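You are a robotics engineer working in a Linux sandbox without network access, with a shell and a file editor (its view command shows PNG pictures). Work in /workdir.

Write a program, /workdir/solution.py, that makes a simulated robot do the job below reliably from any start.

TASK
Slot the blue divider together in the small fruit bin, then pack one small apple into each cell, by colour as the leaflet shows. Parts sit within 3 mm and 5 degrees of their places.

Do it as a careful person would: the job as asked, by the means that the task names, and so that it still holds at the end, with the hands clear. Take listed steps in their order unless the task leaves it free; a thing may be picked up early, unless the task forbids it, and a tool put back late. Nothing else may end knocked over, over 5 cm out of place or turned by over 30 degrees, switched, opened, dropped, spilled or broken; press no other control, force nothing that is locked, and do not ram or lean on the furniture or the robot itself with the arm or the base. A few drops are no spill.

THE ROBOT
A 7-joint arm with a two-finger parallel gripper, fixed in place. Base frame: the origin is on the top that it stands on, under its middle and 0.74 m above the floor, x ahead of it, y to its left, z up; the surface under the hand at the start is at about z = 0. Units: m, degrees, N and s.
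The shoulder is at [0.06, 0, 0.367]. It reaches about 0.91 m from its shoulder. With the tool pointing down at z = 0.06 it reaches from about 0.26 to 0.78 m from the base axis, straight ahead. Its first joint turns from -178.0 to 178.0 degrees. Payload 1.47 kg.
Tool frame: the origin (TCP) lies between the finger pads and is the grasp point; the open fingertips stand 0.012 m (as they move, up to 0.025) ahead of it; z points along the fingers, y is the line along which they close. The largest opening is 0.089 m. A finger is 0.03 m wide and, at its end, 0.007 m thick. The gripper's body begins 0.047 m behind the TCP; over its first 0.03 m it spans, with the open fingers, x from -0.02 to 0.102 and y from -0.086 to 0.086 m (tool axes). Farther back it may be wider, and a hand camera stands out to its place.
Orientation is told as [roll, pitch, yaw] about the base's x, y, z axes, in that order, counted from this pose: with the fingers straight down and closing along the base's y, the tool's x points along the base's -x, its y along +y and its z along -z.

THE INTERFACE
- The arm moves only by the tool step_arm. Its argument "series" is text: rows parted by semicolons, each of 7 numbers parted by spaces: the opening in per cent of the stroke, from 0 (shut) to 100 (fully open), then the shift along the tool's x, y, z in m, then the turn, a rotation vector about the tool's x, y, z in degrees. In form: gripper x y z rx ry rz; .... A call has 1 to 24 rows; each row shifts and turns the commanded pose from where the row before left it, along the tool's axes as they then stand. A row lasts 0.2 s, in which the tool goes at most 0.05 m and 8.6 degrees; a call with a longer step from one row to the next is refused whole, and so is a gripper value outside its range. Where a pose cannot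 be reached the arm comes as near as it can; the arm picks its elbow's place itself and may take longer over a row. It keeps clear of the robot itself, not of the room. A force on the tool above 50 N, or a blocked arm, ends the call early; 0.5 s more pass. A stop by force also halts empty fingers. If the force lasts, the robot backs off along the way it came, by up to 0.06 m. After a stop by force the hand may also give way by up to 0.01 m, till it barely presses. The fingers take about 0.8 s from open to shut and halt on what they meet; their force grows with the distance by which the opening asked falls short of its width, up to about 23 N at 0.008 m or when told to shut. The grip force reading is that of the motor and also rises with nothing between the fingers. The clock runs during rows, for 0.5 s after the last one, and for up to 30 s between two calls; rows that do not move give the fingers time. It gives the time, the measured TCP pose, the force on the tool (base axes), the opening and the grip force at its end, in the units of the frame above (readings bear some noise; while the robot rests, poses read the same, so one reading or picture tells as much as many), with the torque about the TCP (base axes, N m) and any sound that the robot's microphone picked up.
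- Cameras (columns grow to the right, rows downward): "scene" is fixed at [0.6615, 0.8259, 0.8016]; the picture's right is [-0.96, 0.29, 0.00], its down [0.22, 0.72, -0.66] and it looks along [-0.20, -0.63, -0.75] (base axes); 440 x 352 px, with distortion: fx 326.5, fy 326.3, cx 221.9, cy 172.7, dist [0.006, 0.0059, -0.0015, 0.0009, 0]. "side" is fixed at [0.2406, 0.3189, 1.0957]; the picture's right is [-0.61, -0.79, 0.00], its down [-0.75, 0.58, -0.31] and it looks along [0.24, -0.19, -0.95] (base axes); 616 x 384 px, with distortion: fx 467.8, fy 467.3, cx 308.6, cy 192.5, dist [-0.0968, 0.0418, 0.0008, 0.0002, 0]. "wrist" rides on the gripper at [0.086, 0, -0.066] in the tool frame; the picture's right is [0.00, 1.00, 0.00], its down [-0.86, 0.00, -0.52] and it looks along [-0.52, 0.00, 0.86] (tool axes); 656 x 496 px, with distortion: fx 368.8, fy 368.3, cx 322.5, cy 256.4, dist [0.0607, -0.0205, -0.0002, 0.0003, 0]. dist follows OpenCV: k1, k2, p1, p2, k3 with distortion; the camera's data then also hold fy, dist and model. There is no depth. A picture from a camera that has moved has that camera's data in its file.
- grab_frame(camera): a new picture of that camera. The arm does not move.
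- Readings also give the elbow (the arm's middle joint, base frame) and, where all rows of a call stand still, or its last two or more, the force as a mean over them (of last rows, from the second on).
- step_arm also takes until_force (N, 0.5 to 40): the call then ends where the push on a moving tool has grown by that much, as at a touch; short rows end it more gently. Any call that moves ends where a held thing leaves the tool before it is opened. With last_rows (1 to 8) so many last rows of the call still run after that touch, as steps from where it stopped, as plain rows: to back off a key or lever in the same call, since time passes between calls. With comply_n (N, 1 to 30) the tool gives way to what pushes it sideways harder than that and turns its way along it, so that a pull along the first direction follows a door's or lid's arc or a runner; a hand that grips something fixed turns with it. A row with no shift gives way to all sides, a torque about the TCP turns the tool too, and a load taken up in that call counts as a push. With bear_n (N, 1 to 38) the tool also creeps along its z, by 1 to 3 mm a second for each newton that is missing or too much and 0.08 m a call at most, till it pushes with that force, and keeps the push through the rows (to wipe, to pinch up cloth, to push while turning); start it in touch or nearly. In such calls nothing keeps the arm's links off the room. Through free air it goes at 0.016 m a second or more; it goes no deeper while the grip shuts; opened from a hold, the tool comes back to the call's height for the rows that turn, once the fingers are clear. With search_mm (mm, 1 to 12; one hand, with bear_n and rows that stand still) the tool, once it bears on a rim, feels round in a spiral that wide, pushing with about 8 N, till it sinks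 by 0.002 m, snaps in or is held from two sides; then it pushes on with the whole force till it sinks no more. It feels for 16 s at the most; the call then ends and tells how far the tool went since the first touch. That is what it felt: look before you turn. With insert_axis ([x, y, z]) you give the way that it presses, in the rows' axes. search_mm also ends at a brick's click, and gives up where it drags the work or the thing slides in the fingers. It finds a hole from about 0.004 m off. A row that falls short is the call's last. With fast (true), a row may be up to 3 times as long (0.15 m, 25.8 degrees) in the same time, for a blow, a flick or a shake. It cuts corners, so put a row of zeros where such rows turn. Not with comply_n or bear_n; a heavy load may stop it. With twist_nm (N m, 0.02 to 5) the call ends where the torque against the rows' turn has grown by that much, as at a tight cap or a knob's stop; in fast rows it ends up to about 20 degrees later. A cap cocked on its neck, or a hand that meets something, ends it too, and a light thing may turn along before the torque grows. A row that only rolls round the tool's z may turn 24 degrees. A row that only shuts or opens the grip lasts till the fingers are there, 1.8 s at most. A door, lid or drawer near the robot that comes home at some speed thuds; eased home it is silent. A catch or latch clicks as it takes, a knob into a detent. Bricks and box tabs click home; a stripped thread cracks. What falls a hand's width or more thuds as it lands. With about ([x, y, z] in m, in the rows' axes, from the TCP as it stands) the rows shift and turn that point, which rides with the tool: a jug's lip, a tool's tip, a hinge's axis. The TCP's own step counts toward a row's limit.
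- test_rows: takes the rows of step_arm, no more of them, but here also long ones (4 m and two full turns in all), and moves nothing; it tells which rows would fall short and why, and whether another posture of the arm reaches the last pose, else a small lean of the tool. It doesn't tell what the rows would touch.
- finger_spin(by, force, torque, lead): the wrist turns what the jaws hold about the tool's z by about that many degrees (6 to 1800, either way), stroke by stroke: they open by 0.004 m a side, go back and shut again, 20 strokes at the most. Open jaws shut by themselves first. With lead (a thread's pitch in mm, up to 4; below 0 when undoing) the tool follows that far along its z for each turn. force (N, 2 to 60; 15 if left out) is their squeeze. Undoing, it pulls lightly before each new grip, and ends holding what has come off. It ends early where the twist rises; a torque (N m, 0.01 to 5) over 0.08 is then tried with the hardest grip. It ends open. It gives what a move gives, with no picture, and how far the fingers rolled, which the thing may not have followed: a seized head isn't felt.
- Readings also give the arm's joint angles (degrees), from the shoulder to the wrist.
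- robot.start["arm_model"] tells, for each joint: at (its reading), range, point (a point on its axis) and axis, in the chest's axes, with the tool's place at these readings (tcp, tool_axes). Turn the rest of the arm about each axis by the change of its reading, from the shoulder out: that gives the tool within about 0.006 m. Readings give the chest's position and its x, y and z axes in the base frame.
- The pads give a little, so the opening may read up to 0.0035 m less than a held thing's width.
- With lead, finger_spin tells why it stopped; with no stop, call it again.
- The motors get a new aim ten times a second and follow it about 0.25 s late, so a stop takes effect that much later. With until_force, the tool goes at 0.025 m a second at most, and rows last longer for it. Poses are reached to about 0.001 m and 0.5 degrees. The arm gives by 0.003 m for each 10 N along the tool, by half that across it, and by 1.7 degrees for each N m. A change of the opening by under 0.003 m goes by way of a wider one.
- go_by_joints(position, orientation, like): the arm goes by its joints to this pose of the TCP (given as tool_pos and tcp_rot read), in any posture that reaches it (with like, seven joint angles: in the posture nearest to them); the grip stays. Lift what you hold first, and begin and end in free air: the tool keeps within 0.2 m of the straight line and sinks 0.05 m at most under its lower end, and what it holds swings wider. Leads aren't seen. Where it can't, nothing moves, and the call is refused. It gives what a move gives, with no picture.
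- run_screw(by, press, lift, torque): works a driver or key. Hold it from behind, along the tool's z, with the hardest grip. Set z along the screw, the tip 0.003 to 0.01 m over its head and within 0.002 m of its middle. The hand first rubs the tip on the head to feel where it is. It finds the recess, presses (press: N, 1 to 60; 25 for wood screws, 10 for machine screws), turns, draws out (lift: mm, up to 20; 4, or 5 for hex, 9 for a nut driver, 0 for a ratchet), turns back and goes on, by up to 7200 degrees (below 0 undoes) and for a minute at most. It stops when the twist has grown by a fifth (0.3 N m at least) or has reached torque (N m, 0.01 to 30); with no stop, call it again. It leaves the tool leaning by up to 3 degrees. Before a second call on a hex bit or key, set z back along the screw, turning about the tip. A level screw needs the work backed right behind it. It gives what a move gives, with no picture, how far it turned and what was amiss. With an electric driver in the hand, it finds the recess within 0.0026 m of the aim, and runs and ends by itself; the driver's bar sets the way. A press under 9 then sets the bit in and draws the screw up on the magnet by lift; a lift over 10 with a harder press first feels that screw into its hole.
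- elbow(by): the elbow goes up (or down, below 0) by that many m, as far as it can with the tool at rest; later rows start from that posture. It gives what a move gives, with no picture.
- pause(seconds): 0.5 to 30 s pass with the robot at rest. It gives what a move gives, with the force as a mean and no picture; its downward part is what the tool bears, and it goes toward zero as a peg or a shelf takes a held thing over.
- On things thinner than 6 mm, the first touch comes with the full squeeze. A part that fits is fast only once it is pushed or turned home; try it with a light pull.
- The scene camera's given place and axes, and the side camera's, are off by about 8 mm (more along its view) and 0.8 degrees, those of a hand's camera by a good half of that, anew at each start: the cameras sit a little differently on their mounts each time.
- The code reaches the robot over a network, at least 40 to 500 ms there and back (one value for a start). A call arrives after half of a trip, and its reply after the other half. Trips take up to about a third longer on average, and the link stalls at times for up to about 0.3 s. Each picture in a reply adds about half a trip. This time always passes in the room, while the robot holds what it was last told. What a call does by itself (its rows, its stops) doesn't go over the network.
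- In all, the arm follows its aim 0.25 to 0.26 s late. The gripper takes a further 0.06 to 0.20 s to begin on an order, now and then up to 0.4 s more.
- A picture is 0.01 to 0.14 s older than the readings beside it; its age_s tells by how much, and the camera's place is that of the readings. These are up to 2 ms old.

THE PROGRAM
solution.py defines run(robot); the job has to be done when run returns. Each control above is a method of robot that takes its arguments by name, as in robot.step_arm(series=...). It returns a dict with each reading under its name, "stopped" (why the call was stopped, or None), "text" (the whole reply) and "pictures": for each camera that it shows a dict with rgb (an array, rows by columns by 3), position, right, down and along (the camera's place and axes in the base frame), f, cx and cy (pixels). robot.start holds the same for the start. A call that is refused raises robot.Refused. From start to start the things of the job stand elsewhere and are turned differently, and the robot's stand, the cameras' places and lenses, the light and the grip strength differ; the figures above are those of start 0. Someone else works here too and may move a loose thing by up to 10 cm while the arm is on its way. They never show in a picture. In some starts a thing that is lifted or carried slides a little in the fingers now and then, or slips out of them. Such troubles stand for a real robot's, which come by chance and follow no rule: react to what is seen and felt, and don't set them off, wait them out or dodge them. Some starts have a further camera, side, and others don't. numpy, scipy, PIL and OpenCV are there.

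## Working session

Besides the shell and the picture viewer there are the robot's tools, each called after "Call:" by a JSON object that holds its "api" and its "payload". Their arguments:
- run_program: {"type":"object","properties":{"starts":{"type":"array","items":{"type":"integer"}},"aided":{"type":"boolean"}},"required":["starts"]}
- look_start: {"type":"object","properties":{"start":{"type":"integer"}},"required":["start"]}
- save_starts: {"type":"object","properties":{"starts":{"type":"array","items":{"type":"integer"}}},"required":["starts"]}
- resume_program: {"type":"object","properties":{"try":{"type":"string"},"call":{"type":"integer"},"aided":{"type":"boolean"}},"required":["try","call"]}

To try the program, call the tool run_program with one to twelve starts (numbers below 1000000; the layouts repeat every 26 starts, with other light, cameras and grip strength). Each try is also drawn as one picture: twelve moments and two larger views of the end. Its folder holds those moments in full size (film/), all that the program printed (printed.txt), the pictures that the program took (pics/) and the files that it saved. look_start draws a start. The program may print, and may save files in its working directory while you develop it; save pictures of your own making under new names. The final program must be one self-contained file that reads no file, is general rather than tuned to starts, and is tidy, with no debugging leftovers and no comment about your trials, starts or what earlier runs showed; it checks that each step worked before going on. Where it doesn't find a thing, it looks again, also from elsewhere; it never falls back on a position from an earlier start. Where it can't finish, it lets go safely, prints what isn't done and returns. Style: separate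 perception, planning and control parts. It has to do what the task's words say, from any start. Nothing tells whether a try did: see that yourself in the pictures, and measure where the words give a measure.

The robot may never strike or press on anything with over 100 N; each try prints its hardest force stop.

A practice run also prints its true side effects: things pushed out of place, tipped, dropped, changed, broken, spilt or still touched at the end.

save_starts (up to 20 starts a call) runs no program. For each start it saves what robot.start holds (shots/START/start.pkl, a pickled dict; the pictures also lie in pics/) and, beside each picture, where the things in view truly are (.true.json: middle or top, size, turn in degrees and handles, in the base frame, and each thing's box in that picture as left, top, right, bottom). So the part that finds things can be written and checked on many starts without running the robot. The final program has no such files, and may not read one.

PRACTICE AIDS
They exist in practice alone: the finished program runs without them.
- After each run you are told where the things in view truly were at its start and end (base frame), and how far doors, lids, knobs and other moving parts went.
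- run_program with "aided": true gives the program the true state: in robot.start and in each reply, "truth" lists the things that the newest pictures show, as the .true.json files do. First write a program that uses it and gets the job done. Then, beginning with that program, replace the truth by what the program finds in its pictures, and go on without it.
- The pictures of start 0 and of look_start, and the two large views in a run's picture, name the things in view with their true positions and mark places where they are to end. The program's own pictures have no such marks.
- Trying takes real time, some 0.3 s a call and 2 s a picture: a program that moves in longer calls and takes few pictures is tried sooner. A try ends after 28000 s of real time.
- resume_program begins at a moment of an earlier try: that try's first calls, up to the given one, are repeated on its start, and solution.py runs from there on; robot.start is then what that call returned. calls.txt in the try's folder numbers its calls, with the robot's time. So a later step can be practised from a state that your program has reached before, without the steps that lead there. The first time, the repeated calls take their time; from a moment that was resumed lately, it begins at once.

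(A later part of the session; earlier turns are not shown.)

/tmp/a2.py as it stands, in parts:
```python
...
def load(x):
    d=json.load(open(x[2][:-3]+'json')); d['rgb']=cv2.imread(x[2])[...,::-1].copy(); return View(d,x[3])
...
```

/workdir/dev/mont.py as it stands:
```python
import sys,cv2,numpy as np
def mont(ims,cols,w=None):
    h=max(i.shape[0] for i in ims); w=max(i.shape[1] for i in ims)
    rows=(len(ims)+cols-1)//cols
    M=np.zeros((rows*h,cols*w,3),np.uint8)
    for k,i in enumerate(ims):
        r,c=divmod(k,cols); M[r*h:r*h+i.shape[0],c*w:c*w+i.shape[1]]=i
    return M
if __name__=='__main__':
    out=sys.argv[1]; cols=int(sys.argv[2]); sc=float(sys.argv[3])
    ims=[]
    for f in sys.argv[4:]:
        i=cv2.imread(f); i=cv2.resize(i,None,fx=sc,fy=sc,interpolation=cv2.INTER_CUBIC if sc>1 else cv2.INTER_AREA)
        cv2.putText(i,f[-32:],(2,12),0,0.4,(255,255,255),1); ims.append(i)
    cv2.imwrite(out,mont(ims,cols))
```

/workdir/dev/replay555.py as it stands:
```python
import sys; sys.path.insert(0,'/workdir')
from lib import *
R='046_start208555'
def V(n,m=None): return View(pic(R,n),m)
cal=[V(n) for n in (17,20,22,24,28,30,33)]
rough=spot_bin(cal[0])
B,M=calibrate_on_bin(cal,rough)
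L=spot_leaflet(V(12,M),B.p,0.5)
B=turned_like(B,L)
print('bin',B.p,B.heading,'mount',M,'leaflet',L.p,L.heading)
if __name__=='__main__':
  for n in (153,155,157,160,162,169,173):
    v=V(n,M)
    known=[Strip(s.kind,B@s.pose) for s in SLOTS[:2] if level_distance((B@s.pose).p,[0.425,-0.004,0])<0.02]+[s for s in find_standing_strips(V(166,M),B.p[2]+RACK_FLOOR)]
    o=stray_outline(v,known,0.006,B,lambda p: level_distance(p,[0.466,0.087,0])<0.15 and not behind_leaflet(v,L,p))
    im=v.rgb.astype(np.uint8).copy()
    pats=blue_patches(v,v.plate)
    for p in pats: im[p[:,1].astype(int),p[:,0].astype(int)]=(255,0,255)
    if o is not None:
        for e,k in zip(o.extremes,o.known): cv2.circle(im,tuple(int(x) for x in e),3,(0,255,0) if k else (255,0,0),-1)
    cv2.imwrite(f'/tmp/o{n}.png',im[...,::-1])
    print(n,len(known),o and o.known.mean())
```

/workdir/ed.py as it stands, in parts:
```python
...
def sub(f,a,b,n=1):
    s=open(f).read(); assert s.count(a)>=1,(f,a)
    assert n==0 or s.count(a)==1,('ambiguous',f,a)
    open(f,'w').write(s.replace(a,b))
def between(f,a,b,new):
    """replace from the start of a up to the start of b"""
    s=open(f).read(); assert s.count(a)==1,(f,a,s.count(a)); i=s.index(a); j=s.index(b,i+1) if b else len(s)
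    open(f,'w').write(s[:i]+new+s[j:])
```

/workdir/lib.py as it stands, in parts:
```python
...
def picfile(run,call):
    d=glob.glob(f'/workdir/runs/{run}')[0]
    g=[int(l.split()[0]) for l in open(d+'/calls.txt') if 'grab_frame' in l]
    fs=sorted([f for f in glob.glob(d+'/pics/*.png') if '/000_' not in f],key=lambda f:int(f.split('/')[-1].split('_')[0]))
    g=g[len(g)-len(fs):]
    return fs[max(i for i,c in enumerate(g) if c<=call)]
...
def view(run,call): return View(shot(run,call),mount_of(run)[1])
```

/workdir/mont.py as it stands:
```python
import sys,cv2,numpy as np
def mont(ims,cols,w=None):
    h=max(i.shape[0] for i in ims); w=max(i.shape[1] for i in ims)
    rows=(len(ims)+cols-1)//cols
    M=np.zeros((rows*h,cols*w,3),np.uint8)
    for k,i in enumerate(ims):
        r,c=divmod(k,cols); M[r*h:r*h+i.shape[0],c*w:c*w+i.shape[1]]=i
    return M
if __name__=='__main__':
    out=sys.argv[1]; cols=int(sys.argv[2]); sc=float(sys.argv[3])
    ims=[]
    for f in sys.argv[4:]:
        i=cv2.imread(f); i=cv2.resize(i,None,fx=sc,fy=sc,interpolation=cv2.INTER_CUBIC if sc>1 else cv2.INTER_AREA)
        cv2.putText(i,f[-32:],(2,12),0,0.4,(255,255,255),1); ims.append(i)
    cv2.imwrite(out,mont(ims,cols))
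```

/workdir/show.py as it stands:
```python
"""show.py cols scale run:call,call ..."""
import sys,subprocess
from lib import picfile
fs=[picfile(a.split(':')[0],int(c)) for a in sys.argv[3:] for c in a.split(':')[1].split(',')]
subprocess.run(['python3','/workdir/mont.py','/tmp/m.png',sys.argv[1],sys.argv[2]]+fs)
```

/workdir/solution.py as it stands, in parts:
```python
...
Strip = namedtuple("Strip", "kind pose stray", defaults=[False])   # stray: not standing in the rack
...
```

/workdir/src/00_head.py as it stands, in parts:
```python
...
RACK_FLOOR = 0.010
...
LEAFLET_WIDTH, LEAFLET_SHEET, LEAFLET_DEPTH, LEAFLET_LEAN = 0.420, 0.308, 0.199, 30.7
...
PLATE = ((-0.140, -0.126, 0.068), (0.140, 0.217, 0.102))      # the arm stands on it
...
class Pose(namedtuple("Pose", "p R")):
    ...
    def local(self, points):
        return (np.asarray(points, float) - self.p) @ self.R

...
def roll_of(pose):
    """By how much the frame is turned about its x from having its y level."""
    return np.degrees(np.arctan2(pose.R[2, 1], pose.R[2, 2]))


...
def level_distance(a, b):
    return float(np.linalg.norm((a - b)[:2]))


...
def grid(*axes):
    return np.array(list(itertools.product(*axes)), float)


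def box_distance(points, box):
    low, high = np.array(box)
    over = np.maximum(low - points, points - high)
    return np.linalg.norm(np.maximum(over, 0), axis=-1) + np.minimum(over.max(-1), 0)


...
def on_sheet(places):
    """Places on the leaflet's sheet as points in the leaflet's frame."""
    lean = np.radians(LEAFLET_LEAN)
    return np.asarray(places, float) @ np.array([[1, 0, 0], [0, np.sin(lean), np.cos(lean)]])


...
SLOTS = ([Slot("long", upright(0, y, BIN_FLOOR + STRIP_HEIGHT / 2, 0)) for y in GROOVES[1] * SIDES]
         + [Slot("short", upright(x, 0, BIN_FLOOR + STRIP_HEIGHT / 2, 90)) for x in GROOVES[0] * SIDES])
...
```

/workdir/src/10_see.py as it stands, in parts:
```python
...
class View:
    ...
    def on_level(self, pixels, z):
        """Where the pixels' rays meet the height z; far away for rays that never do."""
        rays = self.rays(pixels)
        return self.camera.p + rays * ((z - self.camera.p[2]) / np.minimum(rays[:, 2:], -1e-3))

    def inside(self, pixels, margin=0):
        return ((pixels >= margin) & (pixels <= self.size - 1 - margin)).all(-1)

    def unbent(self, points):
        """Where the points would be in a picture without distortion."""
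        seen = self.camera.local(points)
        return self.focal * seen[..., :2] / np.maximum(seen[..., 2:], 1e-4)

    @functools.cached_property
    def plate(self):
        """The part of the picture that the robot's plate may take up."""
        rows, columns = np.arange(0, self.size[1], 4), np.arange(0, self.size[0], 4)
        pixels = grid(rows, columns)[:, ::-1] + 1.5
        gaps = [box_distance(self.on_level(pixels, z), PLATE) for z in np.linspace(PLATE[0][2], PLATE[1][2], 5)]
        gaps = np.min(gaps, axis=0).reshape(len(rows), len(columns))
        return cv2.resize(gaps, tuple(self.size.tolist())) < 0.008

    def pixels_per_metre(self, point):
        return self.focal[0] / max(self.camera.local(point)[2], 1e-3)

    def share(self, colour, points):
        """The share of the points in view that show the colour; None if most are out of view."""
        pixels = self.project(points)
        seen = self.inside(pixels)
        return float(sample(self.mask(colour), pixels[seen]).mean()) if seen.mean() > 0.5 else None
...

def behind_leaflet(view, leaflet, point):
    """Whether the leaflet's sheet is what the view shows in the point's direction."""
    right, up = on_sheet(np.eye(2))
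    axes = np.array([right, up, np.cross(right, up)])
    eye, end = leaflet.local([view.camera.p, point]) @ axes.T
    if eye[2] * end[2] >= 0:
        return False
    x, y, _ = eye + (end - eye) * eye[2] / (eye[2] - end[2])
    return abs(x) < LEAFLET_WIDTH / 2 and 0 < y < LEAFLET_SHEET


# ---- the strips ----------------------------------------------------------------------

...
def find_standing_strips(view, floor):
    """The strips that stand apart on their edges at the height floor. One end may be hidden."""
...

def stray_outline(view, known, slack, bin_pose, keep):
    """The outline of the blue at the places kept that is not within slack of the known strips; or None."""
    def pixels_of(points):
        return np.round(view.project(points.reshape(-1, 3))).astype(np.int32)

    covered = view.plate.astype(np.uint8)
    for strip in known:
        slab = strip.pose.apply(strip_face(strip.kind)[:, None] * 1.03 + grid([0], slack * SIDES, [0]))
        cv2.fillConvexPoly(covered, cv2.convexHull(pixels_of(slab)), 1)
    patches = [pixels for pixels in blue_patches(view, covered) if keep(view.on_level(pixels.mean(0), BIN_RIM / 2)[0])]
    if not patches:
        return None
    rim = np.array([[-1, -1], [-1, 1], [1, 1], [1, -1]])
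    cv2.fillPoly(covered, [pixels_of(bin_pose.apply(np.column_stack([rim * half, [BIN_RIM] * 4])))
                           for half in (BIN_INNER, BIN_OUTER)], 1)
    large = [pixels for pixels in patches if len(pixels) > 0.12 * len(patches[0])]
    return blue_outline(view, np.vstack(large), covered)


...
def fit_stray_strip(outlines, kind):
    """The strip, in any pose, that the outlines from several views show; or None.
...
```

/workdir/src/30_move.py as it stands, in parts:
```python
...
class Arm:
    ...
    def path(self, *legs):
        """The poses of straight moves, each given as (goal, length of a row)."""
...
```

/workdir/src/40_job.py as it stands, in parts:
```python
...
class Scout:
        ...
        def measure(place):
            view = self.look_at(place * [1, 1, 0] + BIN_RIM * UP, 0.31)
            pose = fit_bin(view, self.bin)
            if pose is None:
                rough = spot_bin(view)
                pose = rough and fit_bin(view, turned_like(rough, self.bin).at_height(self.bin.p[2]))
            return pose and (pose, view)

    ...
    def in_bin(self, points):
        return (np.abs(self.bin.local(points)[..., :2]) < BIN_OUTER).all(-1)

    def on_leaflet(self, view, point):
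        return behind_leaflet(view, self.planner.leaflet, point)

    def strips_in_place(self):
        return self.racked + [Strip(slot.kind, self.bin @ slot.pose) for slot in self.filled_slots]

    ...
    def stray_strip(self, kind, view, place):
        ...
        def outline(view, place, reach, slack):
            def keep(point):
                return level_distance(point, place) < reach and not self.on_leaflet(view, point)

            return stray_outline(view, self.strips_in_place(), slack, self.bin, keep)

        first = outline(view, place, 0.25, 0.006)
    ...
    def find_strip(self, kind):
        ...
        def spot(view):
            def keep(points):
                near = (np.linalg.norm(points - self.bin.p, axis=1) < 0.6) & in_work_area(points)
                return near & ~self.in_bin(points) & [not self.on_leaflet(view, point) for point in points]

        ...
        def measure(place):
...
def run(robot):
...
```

View /tmp/m.png

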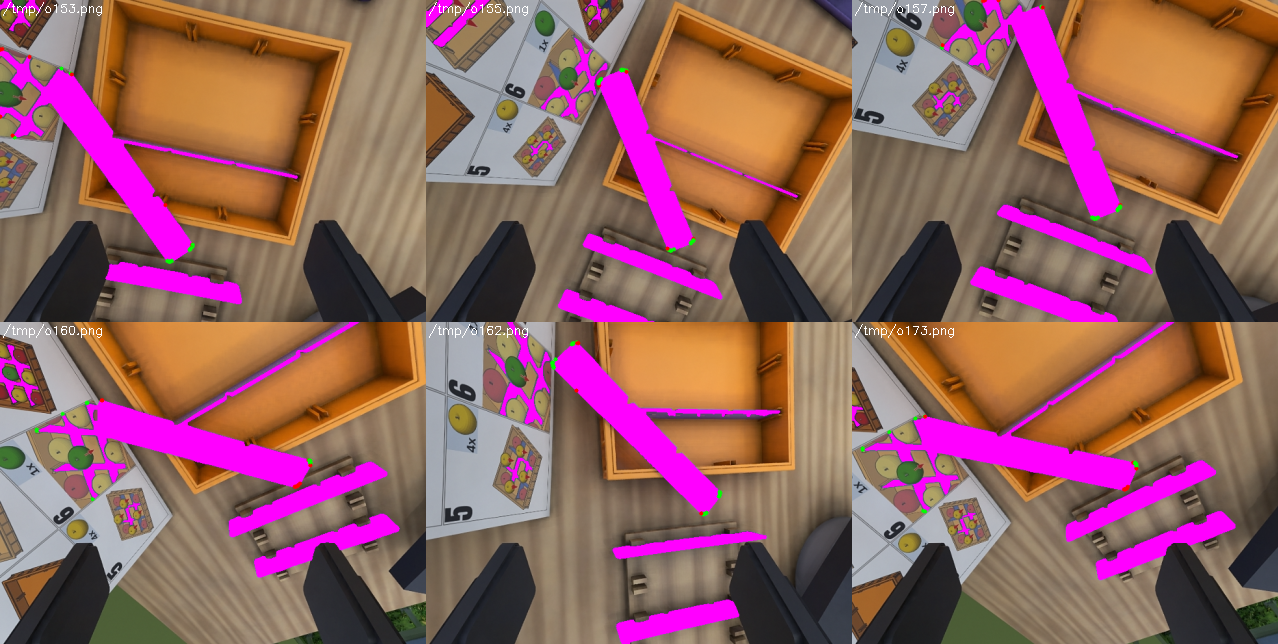

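```bash
cd /workdir && cat ed.py && python3 - <<'EOF'
from ed import *
between(S,'def behind_leaflet(','# ---- the strips ---','''def behind_leaflet(view, leaflet, points):
    """Whether the leaflet's sheet is what the view shows in the points' directions."""
    right, up = on_sheet(np.eye(2))
    axes = np.array([right, up, np.cross(right, up)])
    eye, ends = leaflet.local(view.camera.p) @ axes.T, leaflet.local(points) @ axes.T
    crosses = eye[2] * ends[..., 2:] < 0
    x, y, _ = np.moveaxis(eye + (ends - eye) * eye[2] / np.where(crosses, eye[2] - ends[..., 2:], 1), -1, 0)
    return crosses[..., 0] & (np.abs(x) < LEAFLET_WIDTH / 2) & (0 < y) & (y < LEAFLET_SHEET)


def leaflet_part(view, leaflet):
    """The part of the picture that the leaflet's sheet takes up."""
    return view.mapped(lambda pixels: behind_leaflet(view, leaflet, view.on_level(pixels, 0))) > 0.5


''')
sub(S,'''    @functools.cached_property
    def plate(self):
        """The part of the picture that the robot's plate may take up."""
        rows, columns = np.arange(0, self.size[1], 4), np.arange(0, self.size[0], 4)
        pixels = grid(rows, columns)[:, ::-1] + 1.5
        gaps = [box_distance(self.on_level(pixels, z), PLATE) for z in np.linspace(PLATE[0][2], PLATE[1][2], 5)]
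        gaps = np.min(gaps, axis=0).reshape(len(rows), len(columns))
        return cv2.resize(gaps, tuple(self.size.tolist())) < 0.008
''','''    def mapped(self, measure):
        """A measure of pixels all over the picture, filled in from every fourth row and column."""
        rows, columns = np.arange(0, self.size[1], 4), np.arange(0, self.size[0], 4)
        values = measure(grid(rows, columns)[:, ::-1] + 1.5).astype(float)
        return cv2.resize(values.reshape(len(rows), len(columns)), tuple(self.size.tolist()))

    @functools.cached_property
    def plate(self):
        """The part of the picture that the robot's plate may take up."""
        def gaps(pixels):
            heights = np.linspace(PLATE[0][2], PLATE[1][2], 5)
            return np.min([box_distance(self.on_level(pixels, z), PLATE) for z in heights], axis=0)

        return self.mapped(gaps) < 0.008
''')
sub(S,'def stray_outline(view, known, slack, bin_pose, keep):','def stray_outline(view, known, slack, bin_pose, leaflet, keep):')
sub(S,'covered = view.plate.astype(np.uint8)','covered = (view.plate | leaflet_part(view, leaflet)).astype(np.uint8)')
sub(J,'''            def keep(point):
                return level_distance(point, place) < reach and not self.on_leaflet(view, point)

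            return stray_outline(view, self.strips_in_place(), slack, self.bin, keep)
''','''            return stray_outline(view, self.strips_in_place(), slack, self.bin, self.planner.leaflet,
                                 lambda point: level_distance(point, place) < reach)
''')
sub(J,'''    def on_leaflet(self, view, point):
        return behind_leaflet(view, self.planner.leaflet, point)''','''    def on_leaflet(self, view, points):
        return behind_leaflet(view, self.planner.leaflet, points)''')
sub(J,'''return near & ~self.in_bin(points) & [not self.on_leaflet(view, point) for point in points]''','''return near & ~self.in_bin(points) & ~self.on_leaflet(view, points)''')
EOF
grep -n "on_leaflet\|behind_leaflet" src/*.py
cat > dev/replay555b.py <<'EOF'
import sys; sys.path.insert(0,'/workdir'); sys.path.insert(0,'/workdir/dev')
from replay555 import *
known=[Strip(s.kind,B@s.pose) for s in SLOTS[:2] if level_distance((B@s.pose).p,[0.425,-0.004,0])<0.02]+[s for s in find_standing_strips(V(166,M),B.p[2]+RACK_FLOOR)]
for trio in ((157,160,162),(155,157,160),(169,173,177),(153,160,173),(180,182,184),(186,188,191)):
    vs=[V(n,M) for n in trio]
    os_=[stray_outline(v,known,0.006,B,L,lambda p: level_distance(p,[0.466,0.087,0])<0.15) for v in vs]
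    s=fit_stray_strip(list(filter(None,os_)),'long'); print(trio, s and (s.pose.p, s.pose.heading, roll_of(s.pose)))
for n in (153,160,173):
    v=V(n,M); im=v.rgb.astype(np.uint8).copy(); m=leaflet_part(v,L); im[m]=im[m]//2; cv2.imwrite(f'/tmp/o{n}.png',im[...,::-1])
EOF
python3 dev/replay555b.py && python3 mont.py /tmp/m.png 3 0.6 /tmp/o153.png /tmp/o160.png /tmp/o173.png
```

```text
H,S,P,M,J=['/workdir/src/%s.py'%x for x in('00_head','10_see','20_plan','30_move','40_job')]
def sub(f,a,b,n=1):
    s=open(f).read(); assert s.count(a)>=1,(f,a)
    assert n==0 or s.count(a)==1,('ambiguous',f,a)
    open(f,'w').write(s.replace(a,b))
def between(f,a,b,new):
    """replace from the start of a up to the start of b"""
    s=open(f).read(); assert s.count(a)==1,(f,a,s.count(a)); i=s.index(a); j=s.index(b,i+1) if b else len(s)
    open(f,'w').write(s[:i]+new+s[j:])
src/10_see.py:368:def behind_leaflet(view, leaflet, points):
src/10_see.py:380:    return view.mapped(lambda pixels: behind_leaflet(view, leaflet, view.on_level(pixels, 0))) > 0.5
src/40_job.py:193:    def on_leaflet(self, view, points):
src/40_job.py:194:        return behind_leaflet(view, self.planner.leaflet, points)
src/40_job.py:256:                return near & ~self.in_bin(points) & ~self.on_leaflet(view, points)
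src/40_job.py:283:                  if not self.in_bin(apple.middle) and not self.on_leaflet(view, apple.middle)]
bin [ 0.4517 -0.0324 -0.0003] -136.76978188045794 mount [0.0017 0.0004 0.0053 0.3103 0.0486 0.1322] leaflet [0.6143 0.0705 0.    ] -52.7009599424928
  known [np.float64(0.46), np.float64(0.22), np.float64(0.61)]
  stray fit long [0.4664 0.0874 0.0575] -2.1 pitch 0.0 roll 90.6 [0.012  0.2171 0.6549]
(157, 160, 162) (array([0.4664, 0.0874, 0.0575]), np.float64(-2.1323019888320642), np.float64(90.59135255916692))
  known [np.float64(0.47), np.float64(0.46), np.float64(0.22)]
  stray fit long [0.4665 0.0874 0.0577] -2.1 pitch -0.0 roll 89.5 [0.     0.2034 0.8014]
(155, 157, 160) (array([0.4665, 0.0874, 0.0577]), np.float64(-2.143564310103042), np.float64(89.50292870461061))
  known [np.float64(0.46), np.float64(0.22), np.float64(0.46)]
  stray fit long [0.4663 0.0875 0.0575] -2.1 pitch -0.0 roll 90.3 [0.     0.2017 0.6935]
(169, 173, 177) (array([0.4663, 0.0875, 0.0575]), np.float64(-2.1457215407221417), np.float64(90.33977704083604))
  known [np.float64(0.44), np.float64(0.22), np.float64(0.22)]
  stray fit long [0.466  0.0878 0.0566] -2.1 pitch 0.1 roll 89.3 [0.     0.1589 0.4776]
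(153, 160, 173) (array([0.466 , 0.0878, 0.0566]), np.float64(-2.10160774656018), np.float64(89.34058153968157))
  known [np.float64(0.46), np.float64(0.46), np.float64(0.46)]
  stray fit long [0.4663 0.0874 0.0575] -2.2 pitch -0.1 roll 89.2 [0.     0.2384 0.6448]
(180, 182, 184) (array([0.4663, 0.0874, 0.0575]), np.float64(-2.1706445446031553), np.float64(89.16216016996151))
  known [np.float64(0.46), np.float64(0.44), np.float64(0.46)]
  stray fit long [0.4661 0.0874 0.0578] -2.1 pitch -0.3 roll 91.2 [0.0132 0.2079 0.679 ]
(186, 188, 191) (array([0.4661, 0.0874, 0.0578]), np.float64(-2.108380403144805), np.float64(91.15549655395225))
```

View /tmp/m.png

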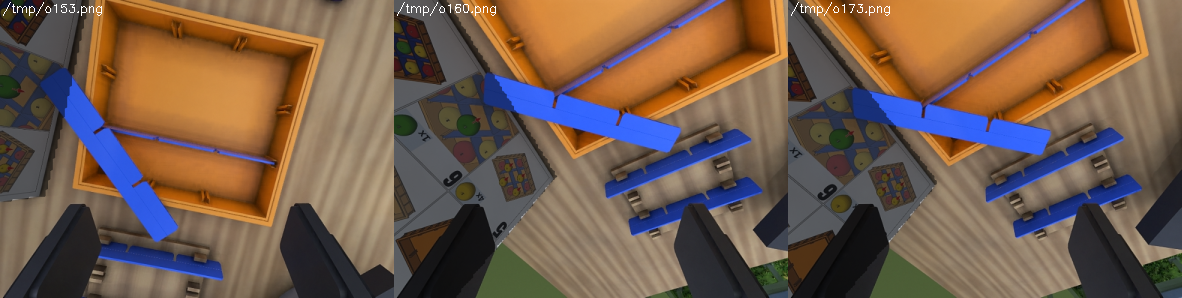

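```bash
cd /workdir && for s in 208001 208186 208372 208739 208922 209106 209289 209473 209656 209840 210023; do echo "$s: $(cat runs/046_start$s/printed.txt | cut -c1-150 | tr '\n' '|')"; done; python3 - <<'EOF'
import cv2,numpy as np,glob
ims=[]
for s in "208001 208186 208372 208739 208922 209106 209289 209473 209656 209840 210023".split():
    f=sorted(glob.glob(f'runs/046_start{s}/film/*.png'))[-1]
    im=cv2.imread(f); im=cv2.resize(im,(400,int(400*im.shape[0]/im.shape[1])),interpolation=cv2.INTER_AREA)
    cv2.putText(im,s,(3,14),0,0.5,(255,255,255),1); ims.append(im)
ims.append(ims[0]*0)
cv2.imwrite('/tmp/m.png',np.vstack([np.hstack(ims[i:i+4]) for i in (0,4,8)]))
EOF
```

```text
208001: Looking again, because the arm stopped: stopped in row 1: the held thing left the tool; the commanded pose is now the measured one.|The divider is in and the apples are packed.|
208186: The divider is in and the apples are packed.|
208372: Looking again, because the strip stands on something.|The divider is in and the apples are packed.|
208739: The divider is in and the apples are packed.|
208922: The divider is in and the apples are packed.|
209106: Looking again, because the apple met something above the cell's floor.|The divider is in and the apples are packed.|
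209289: The divider is in and the apples are packed.|
209473: The divider is in and the apples are packed.|
209656: Looking again, because the arm stopped: stopped in row 10: the held thing left the tool; the commanded pose is now the measured one.|The divider is in and the apples are packed.|
209840: Looking again, because the fingers met something beside the apple.|The divider is in and the apples are packed.|
210023: The divider is in and the apples are packed.|
```

View /tmp/m.png

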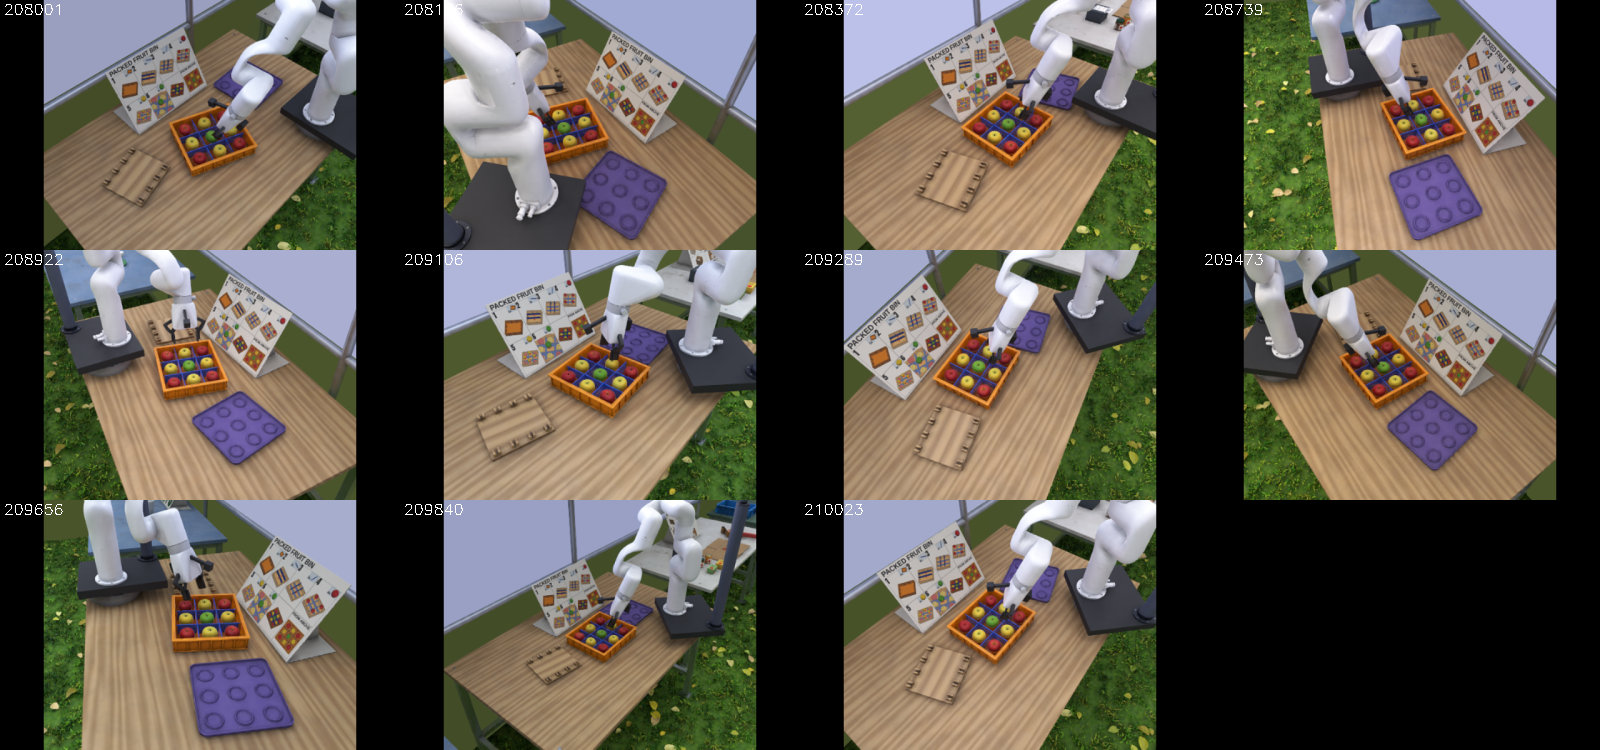

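```bash
cd /workdir && for s in 208001 208372 209106 209840; do echo $s $(ls runs/046_start$s/film | tr '\n' ' ') "|" $(tail -1 runs/046_start$s/calls.txt); done; sed -n 575,705p src/40_job.py
```

```text
208001 00_0s.png 01_40s.png 02_69s.png 03_107s.png 04_163s.png 05_204s.png 06_285s.png 07_358s.png 08_493s.png 09_678s.png 10_755s.png 11_851s.png | 419 851.1 s grab_frame
208372 00_0s.png 01_47s.png 02_71s.png 03_108s.png 04_142s.png 05_203s.png 06_257s.png 07_358s.png 08_448s.png 09_619s.png 10_726s.png 11_814s.png | 443 813.5 s grab_frame
209106 00_0s.png 01_39s.png 02_65s.png 03_101s.png 04_154s.png 05_195s.png 06_276s.png 07_344s.png 08_474s.png 09_657s.png 10_731s.png 11_858s.png | 465 857.7 s grab_frame
209840 00_0s.png 01_43s.png 02_69s.png 03_108s.png 04_137s.png 05_195s.png 06_247s.png 07_345s.png 08_435s.png 09_601s.png 10_705s.png 11_802s.png | 455 802.2 s grab_frame
        if not any(self.attempt(self.pack_next_apple, plan, cells, moves) for _ in range(2 * TRIES * len(CELLS))):
            raise Unfinished("the apples could not all be packed")
        if len(self.centred) < len(CELLS):
            raise Unfinished("an apple does not stay in the middle of its cell")

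    def pack_next_apple(self, plan, cells, moves):
        """Looks into the bin and packs or rights one apple; true if there is nothing left to do."""
        packed = self.review_cells()
        off_middle = [cell for cell in packed if cell not in self.centred and moves[cell, cell] < TRIES]
        move = next_apple_move(plan, cells, packed, off_middle)
        if move is None:
            return True
        source, cell = move
        moves[move] += 1
        if moves[move] > TRIES:
            raise Unfinished("a %s apple could not be set into its cell" % plan[cell])
        self.centred.pop(source, None)
        hold, middle = self.last_holds.pop(source, None), self.scout.bin.apply(cell_middle(cell))
        if hold and max(level_distance(place, middle) for place in (hold.pose.p, packed[source].middle)) < NUDGE:
            self.nudge_apple(packed[source], hold, middle)
            return False
        if source is None:
            self.take_loose_apple(plan[cell], cell)
        else:
            self.take_packed_apple(packed[source], source, cell)
        self.set_apple_down(cell)
        return False

    def review_cells(self):
        """The apples in the bin by their cells; those not known to be centred are measured from close by."""
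        self.scout.inspect_bin()
        packed = self.scout.packed_apples()
        note("packed", " ".join("%s%s%s" % (a.colour[0], c, np.round(1000 * (self.scout.bin.local(a.middle) - cell_middle(c))[:2], 1)) for c, a in packed.items()))
        places = {cell: self.scout.bin.local(apple.middle) for cell, apple in packed.items()}
        self.centred = {cell: place for cell, place in self.centred.items()
                        if cell in places and level_distance(place, places[cell]) < CENTRED}
        for cell in [cell for cell in packed if cell not in self.centred]:
            packed[cell] = self.scout.packed_apple(packed[cell]) or packed[cell]
            note("close", cell, 1000 * (self.scout.bin.local(packed[cell].middle) - cell_middle(cell)), "apple-truth", _truth_offset(packed[cell].middle))
            if level_distance(self.scout.bin.local(packed[cell].middle), cell_middle(cell)) < CENTRED:
                self.centred[cell] = places[cell]
        return packed

    def take_loose_apple(self, colour, cell):
        apple = None
        for _ in range(3):
            before, (apple, others) = apple, self.scout.find_apple(colour)
            grasp = self.planner.apple_grasp(apple, others, self.scout.fixtures(), self.scout.bin, cell)
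            note("apple", colour, apple.middle)
            self.approach(grasp)
            found_twice = before is not None and level_distance(before.middle, apple.middle) < 0.002
            if found_twice or apple_is_there(self.scout.look(), apple):
                break
            note("APPLE NOT THERE")
            self.arm.move(grasp.high)
        else:
            raise Setback("the apple does not stay in its place")
        self.grasp_apple(grasp)
        self.scout.forget_apple_at(apple.middle)

    def take_packed_apple(self, apple, source, cell):
        """Takes an apple that is in the bin. One that leaves the fingers no room is rolled from the walls."""
        try:
            if is_perched(apple):
                grasp = self.planner.apple_grasp(apple, [], self.scout.fixtures(), self.scout.bin, cell)
            else:
                grasp = self.planner.cell_grasp(apple, self.scout.bin, source, cell)
            self.approach(grasp)
            self.grasp_apple(grasp)
        except Setback:
            inward = (self.scout.bin.apply(cell_middle(source)) - apple.middle) * [1, 1, 0]
            if self.scout.load is None and not is_perched(apple) and np.linalg.norm(inward) > 0.005:
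                self.lift_clear()
                self.drag(apple.middle - inward / 2 + 0.03 * UP, 2 * inward)
            raise

    def grasp_apple(self, grasp):
        if self.arm.feel(5, (grasp.pose, 0.005)) and self.arm.pose.p[2] - grasp.pose.p[2] > 0.005:
            raise Setback("the fingers met something beside the apple")
        self.pick_up("apple", grasp, grid(*[[-0.02, 0.02]] * 2, [-0.02, APPLE_RADIUS]), 0.04, 0.063)

    def nudge_apple(self, apple, hold, middle):
        """Grips the apple just as it was let go and shifts it, which undoes whatever made it miss the middle."""
        grasp = hold._replace(in_hand=hold.pose.inverse() @ upright(*apple.middle, 0))
        note("nudge")
        self.approach(grasp)
        self.grasp_apple(grasp)
        self.lower_apple(upright(*middle, 0) @ self.scout.load.in_hand.inverse(), hold.opening)

    def set_apple_down(self, cell):
        in_hand = self.scout.load.in_hand
        self.carry_to(lambda: self.planner.apple_placing(in_hand, self.scout.bin, cell)[0])
        goal, widest = self.planner.apple_placing(in_hand, self.scout.bin, cell)
        play = np.clip(widest - 0.002 - self.arm.width, 0.003, 0.008)
        opening = self.arm.width + play
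        note("set down", cell, self.arm.width, "widest", widest, "wrist", wrist_turn(goal))
        let_go_at = self.lower_apple(goal, opening)
        if play > 0.006:
            self.last_holds[cell] = Grasp(let_go_at.at_height(goal.p[2]), in_hand, opening)

    def lower_apple(self, goal, opening):
        """Feels the held apple down to the floor and lets it go; gives the tool's pose at that moment."""
        self.arm.settle(goal.shifted(0.056 * UP))
        self.arm.feel(2.5, (goal.shifted(0.006 * UP), 0.005), (goal.shifted(-0.008 * UP), 0.001))
        if self.arm.pose.p[2] - goal.p[2] > 0.010:
            raise Setback("the apple met something above the cell's floor")
        self.arm.settle(goal.at_height(self.arm.pose.p[2] + 0.0003))
        note("settled", self.arm.error_from(goal) * [1e3, 1e3, 1e3, 1, 1, 1])
        let_go_at = self.arm.pose
        self.release(opening)
        return let_go_at


def run(robot):
    job = Job(robot)
    try:
        job.do()
    except Exception as reason:
        note(__import__("traceback").format_exc())
        print("Stopped, because %s. Not done: %s." % (reason, ", ".join(job.left)))
        with contextlib.suppress(Setback, robot.Refused):
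            job.let_go()
    else:
        print("The divider is in and the apples are packed.")
```

View /workdir/runs/046_start209106/film.png

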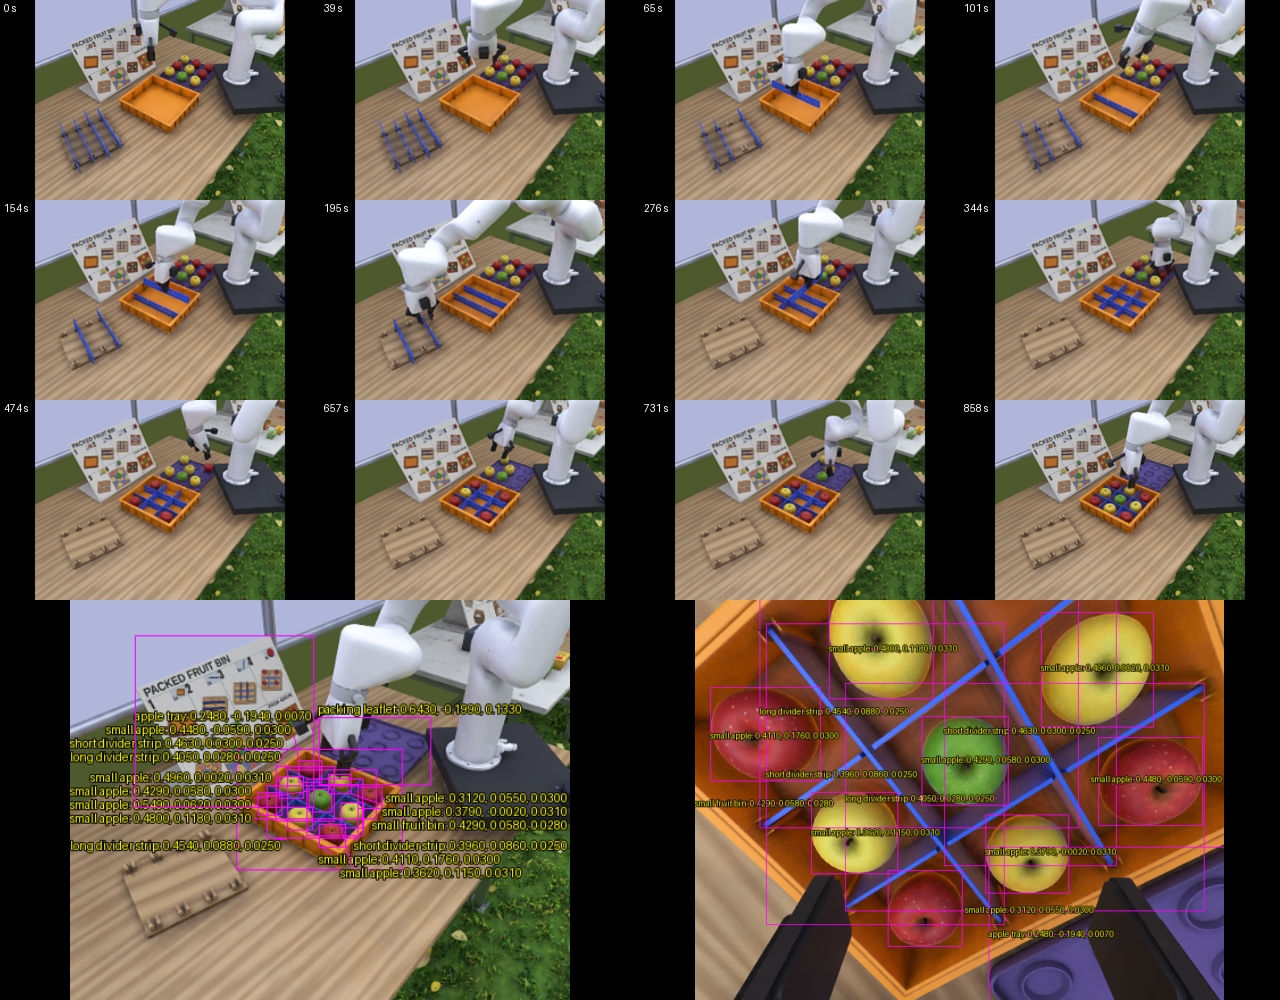

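```bash
cd /workdir && grep -n "TRAVEL_HEIGHT =\|^READY\|^NUDGE\|^CENTRED\|^TRIES" src/*.py; sed -n 80,85p src/20_plan.py; python3 - <<'EOF'
import glob,json,numpy as np
for s in ('209106','209840','208372'):
    d=f'runs/046_start{s}'
    calls=[l.split() for l in open(d+'/calls.txt')]
    g=[(int(c[0]),float(c[1])) for c in calls if c[3]=='grab_frame']
    fs=sorted([f for f in glob.glob(d+'/pics/*.json') if '/000_' not in f])
    out=[]
    for (c,t),f in zip(g,fs):
        p=json.load(open(f))['position']; out.append(f"{c}:{t:.0f}s({p[0]:.2f},{p[1]:.2f},{p[2]:.2f})")
    lo,hi={'209106':(300,900),'209840':(280,900),'208372':(30,300)}[s]
    print(s,' '.join(o for o,(c,t) in zip(out,g) if lo<t<hi))
EOF
```

```text
src/20_plan.py:8:TRAVEL_HEIGHT = 0.14
src/40_job.py:5:TRIES = 5
src/40_job.py:6:CENTRED = 0.0015              # how far from its cell's middle an apple may be left
src/40_job.py:7:NUDGE = 0.004                 # up to this far it is only shifted, not taken anew
def ready_pose(near):
    """A pose in the open air, not far round from the one given."""
    around, _, _, wrist, _, _ = to_polar(near)
    return from_polar([around, 0.36, 0.36, 90 * np.sign(wrist), 0, 0])


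209106 164:310s(0.43,0.06,0.37) 172:326s(0.43,0.06,0.36) 174:331s(0.18,-0.15,0.23) 178:339s(0.22,-0.24,0.14) 183:351s(0.64,0.09,0.21) 195:371s(0.49,0.08,0.36) 197:374s(0.55,0.06,0.23) 199:377s(0.34,-0.27,0.22) 203:383s(0.40,-0.24,0.15) 208:394s(0.53,-0.04,0.22) 218:412s(0.43,0.06,0.36) 220:415s(0.45,-0.06,0.23) 224:421s(0.20,-0.25,0.23) 228:428s(0.23,-0.34,0.15) 233:441s(0.50,0.19,0.22) 246:462s(0.49,0.05,0.36) 250:468s(0.41,0.18,0.23) 253:476s(0.14,-0.20,0.23) 256:482s(0.17,-0.30,0.14) 261:494s(0.40,0.08,0.21) 273:514s(0.49,0.07,0.36) 277:521s(0.31,0.06,0.23) 285:536s(0.32,0.14,0.22) 298:557s(0.43,0.06,0.36) 300:560s(0.31,0.05,0.23) 322:600s(0.43,0.06,0.36) 324:602s(0.31,0.06,0.23) 328:607s(0.24,-0.08,0.23) 333:617s(0.32,-0.15,0.14) 338:628s(0.60,0.02,0.21) 351:649s(0.48,0.08,0.36) 355:654s(0.50,0.00,0.23) 359:660s(0.36,-0.18,0.23) 364:668s(0.43,-0.23,0.15) 369:680s(0.57,0.13,0.22) 380:698s(0.49,0.06,0.36) 384:706s(0.48,0.12,0.23) 391:721s(0.25,-0.19,0.23) 394:728s(0.33,-0.21,0.15) 399:740s(0.38,-0.09,0.22) 410:760s(0.43,0.06,0.36) 412:762s(0.38,-0.00,0.23) 416:769s(0.26,-0.31,0.23) 420:776s(0.30,-0.38,0.15) 425:790s(0.37,0.20,0.22) 434:807s(0.43,0.06,0.37) 436:809s(0.36,0.12,0.23) 438:812s(0.30,-0.13,0.23) 443:820s(0.37,-0.17,0.15) 448:831s(0.51,0.08,0.22) 463:855s(0.49,0.07,0.36) 465:858s(0.47,0.07,0.23)
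209840 161:296s(0.47,0.09,0.37) 169:310s(0.47,0.09,0.36) 173:317s(0.25,-0.09,0.23) 177:324s(0.34,-0.13,0.14) 184:334s(0.47,0.09,0.37) 188:341s(0.25,-0.09,0.23) 192:347s(0.35,-0.09,0.14) 197:360s(0.57,0.19,0.21) 209:379s(0.47,0.09,0.36) 211:382s(0.48,0.21,0.23) 215:388s(0.36,-0.21,0.23) 219:394s(0.44,-0.24,0.15) 224:406s(0.68,0.08,0.22) 235:424s(0.47,0.09,0.36) 239:429s(0.59,0.10,0.23) 243:437s(0.19,-0.15,0.23) 247:445s(0.26,-0.23,0.14) 252:457s(0.45,0.07,0.20) 263:475s(0.47,0.09,0.37) 267:480s(0.35,0.08,0.23) 269:484s(0.25,-0.09,0.23) 273:489s(0.19,-0.14,0.23) 275:492s(0.25,-0.09,0.23) 277:494s(0.36,-0.21,0.23) 279:497s(0.19,-0.15,0.23) 281:500s(0.28,-0.39,0.23) 286:508s(0.32,-0.47,0.15) 291:520s(0.55,-0.04,0.21) 305:543s(0.47,0.09,0.36) 309:549s(0.47,-0.03,0.23) 313:555s(0.31,-0.04,0.23) 316:561s(0.39,-0.05,0.15) 321:573s(0.62,0.14,0.22) 334:595s(0.47,0.09,0.37) 336:598s(0.53,0.16,0.23) 352:627s(0.47,0.09,0.36) 354:630s(0.53,0.15,0.23) 356:632s(0.42,-0.15,0.23) 361:640s(0.50,-0.18,0.15) 366:653s(0.41,0.23,0.22) 377:671s(0.47,0.09,0.36) 379:673s(0.42,0.15,0.23) 381:677s(0.30,-0.15,0.23) 384:682s(0.39,-0.18,0.15) 389:694s(0.61,0.03,0.22) 401:713s(0.47,0.09,0.37) 403:716s(0.52,0.03,0.23) 405:719s(0.32,-0.30,0.23) 409:724s(0.35,-0.34,0.15) 414:735s(0.50,0.02,0.22) 427:755s(0.47,0.09,0.37) 431:761s(0.41,0.03,0.23) 433:764s(0.36,-0.09,0.23) 437:770s(0.45,-0.11,0.15) 442:781s(0.56,0.08,0.22) 453:800s(0.47,0.09,0.36) 455:802s(0.47,0.09,0.23)
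208372 20:32s(0.30,-0.20,0.38) 22:35s(0.44,-0.22,0.24) 25:42s(0.34,-0.34,0.24) 27:44s(0.30,-0.20,0.38) 29:47s(0.48,-0.36,0.38) 31:49s(0.38,-0.28,0.37) 33:53s(0.69,-0.29,0.40) 38:60s(0.69,-0.39,0.16) 43:71s(0.47,-0.25,0.22) 65:112s(0.38,-0.28,0.36) 70:124s(0.70,-0.29,0.40) 74:130s(0.78,-0.31,0.18) 79:142s(0.44,-0.32,0.24) 92:165s(0.38,-0.28,0.37) 97:176s(0.66,-0.31,0.40) 100:181s(0.64,-0.40,0.16) 105:191s(0.42,-0.37,0.22) 122:224s(0.38,-0.28,0.36) 127:235s(0.71,-0.29,0.40) 130:240s(0.74,-0.37,0.16) 135:252s(0.34,-0.37,0.22) 152:284s(0.38,-0.28,0.36) 160:299s(0.38,-0.28,0.36)
```

```bash
cd /workdir && python3 show.py 4 0.5 046_start209840:173,177,188,192 046_start209106:277,285,300,324
```

```text
(no output)
```

View /tmp/m.png

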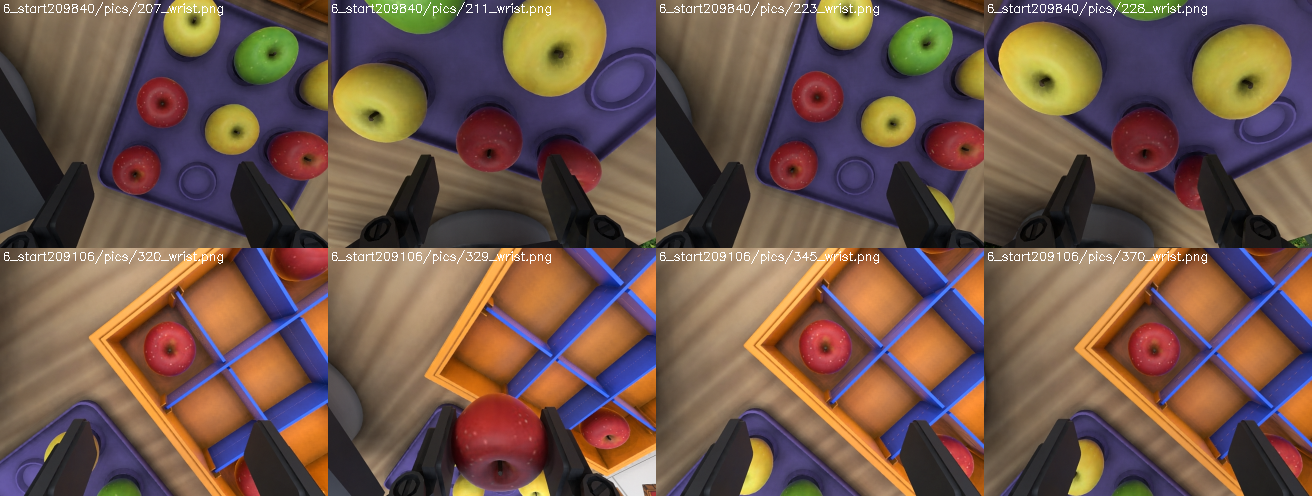

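```bash
cd /workdir && D=runs/046_start209840; ls $D/pics/000*png; python3 - <<'EOF'
from lib import *
import subprocess
R='046_start209840'
fs=glob.glob(f'runs/{R}/pics/000_s*.png')+[f'runs/{R}/film/00_0s.png',f'runs/{R}/film/06_247s.png']+[picfile(R,c) for c in (169,269,273,281)]
subprocess.run(['python3','mont.py','/tmp/m.png','4','0.6']+fs)
EOF
```

```text
runs/046_start209840/pics/000_scene.png
runs/046_start209840/pics/000_side.png
runs/046_start209840/pics/000_wrist.png
```

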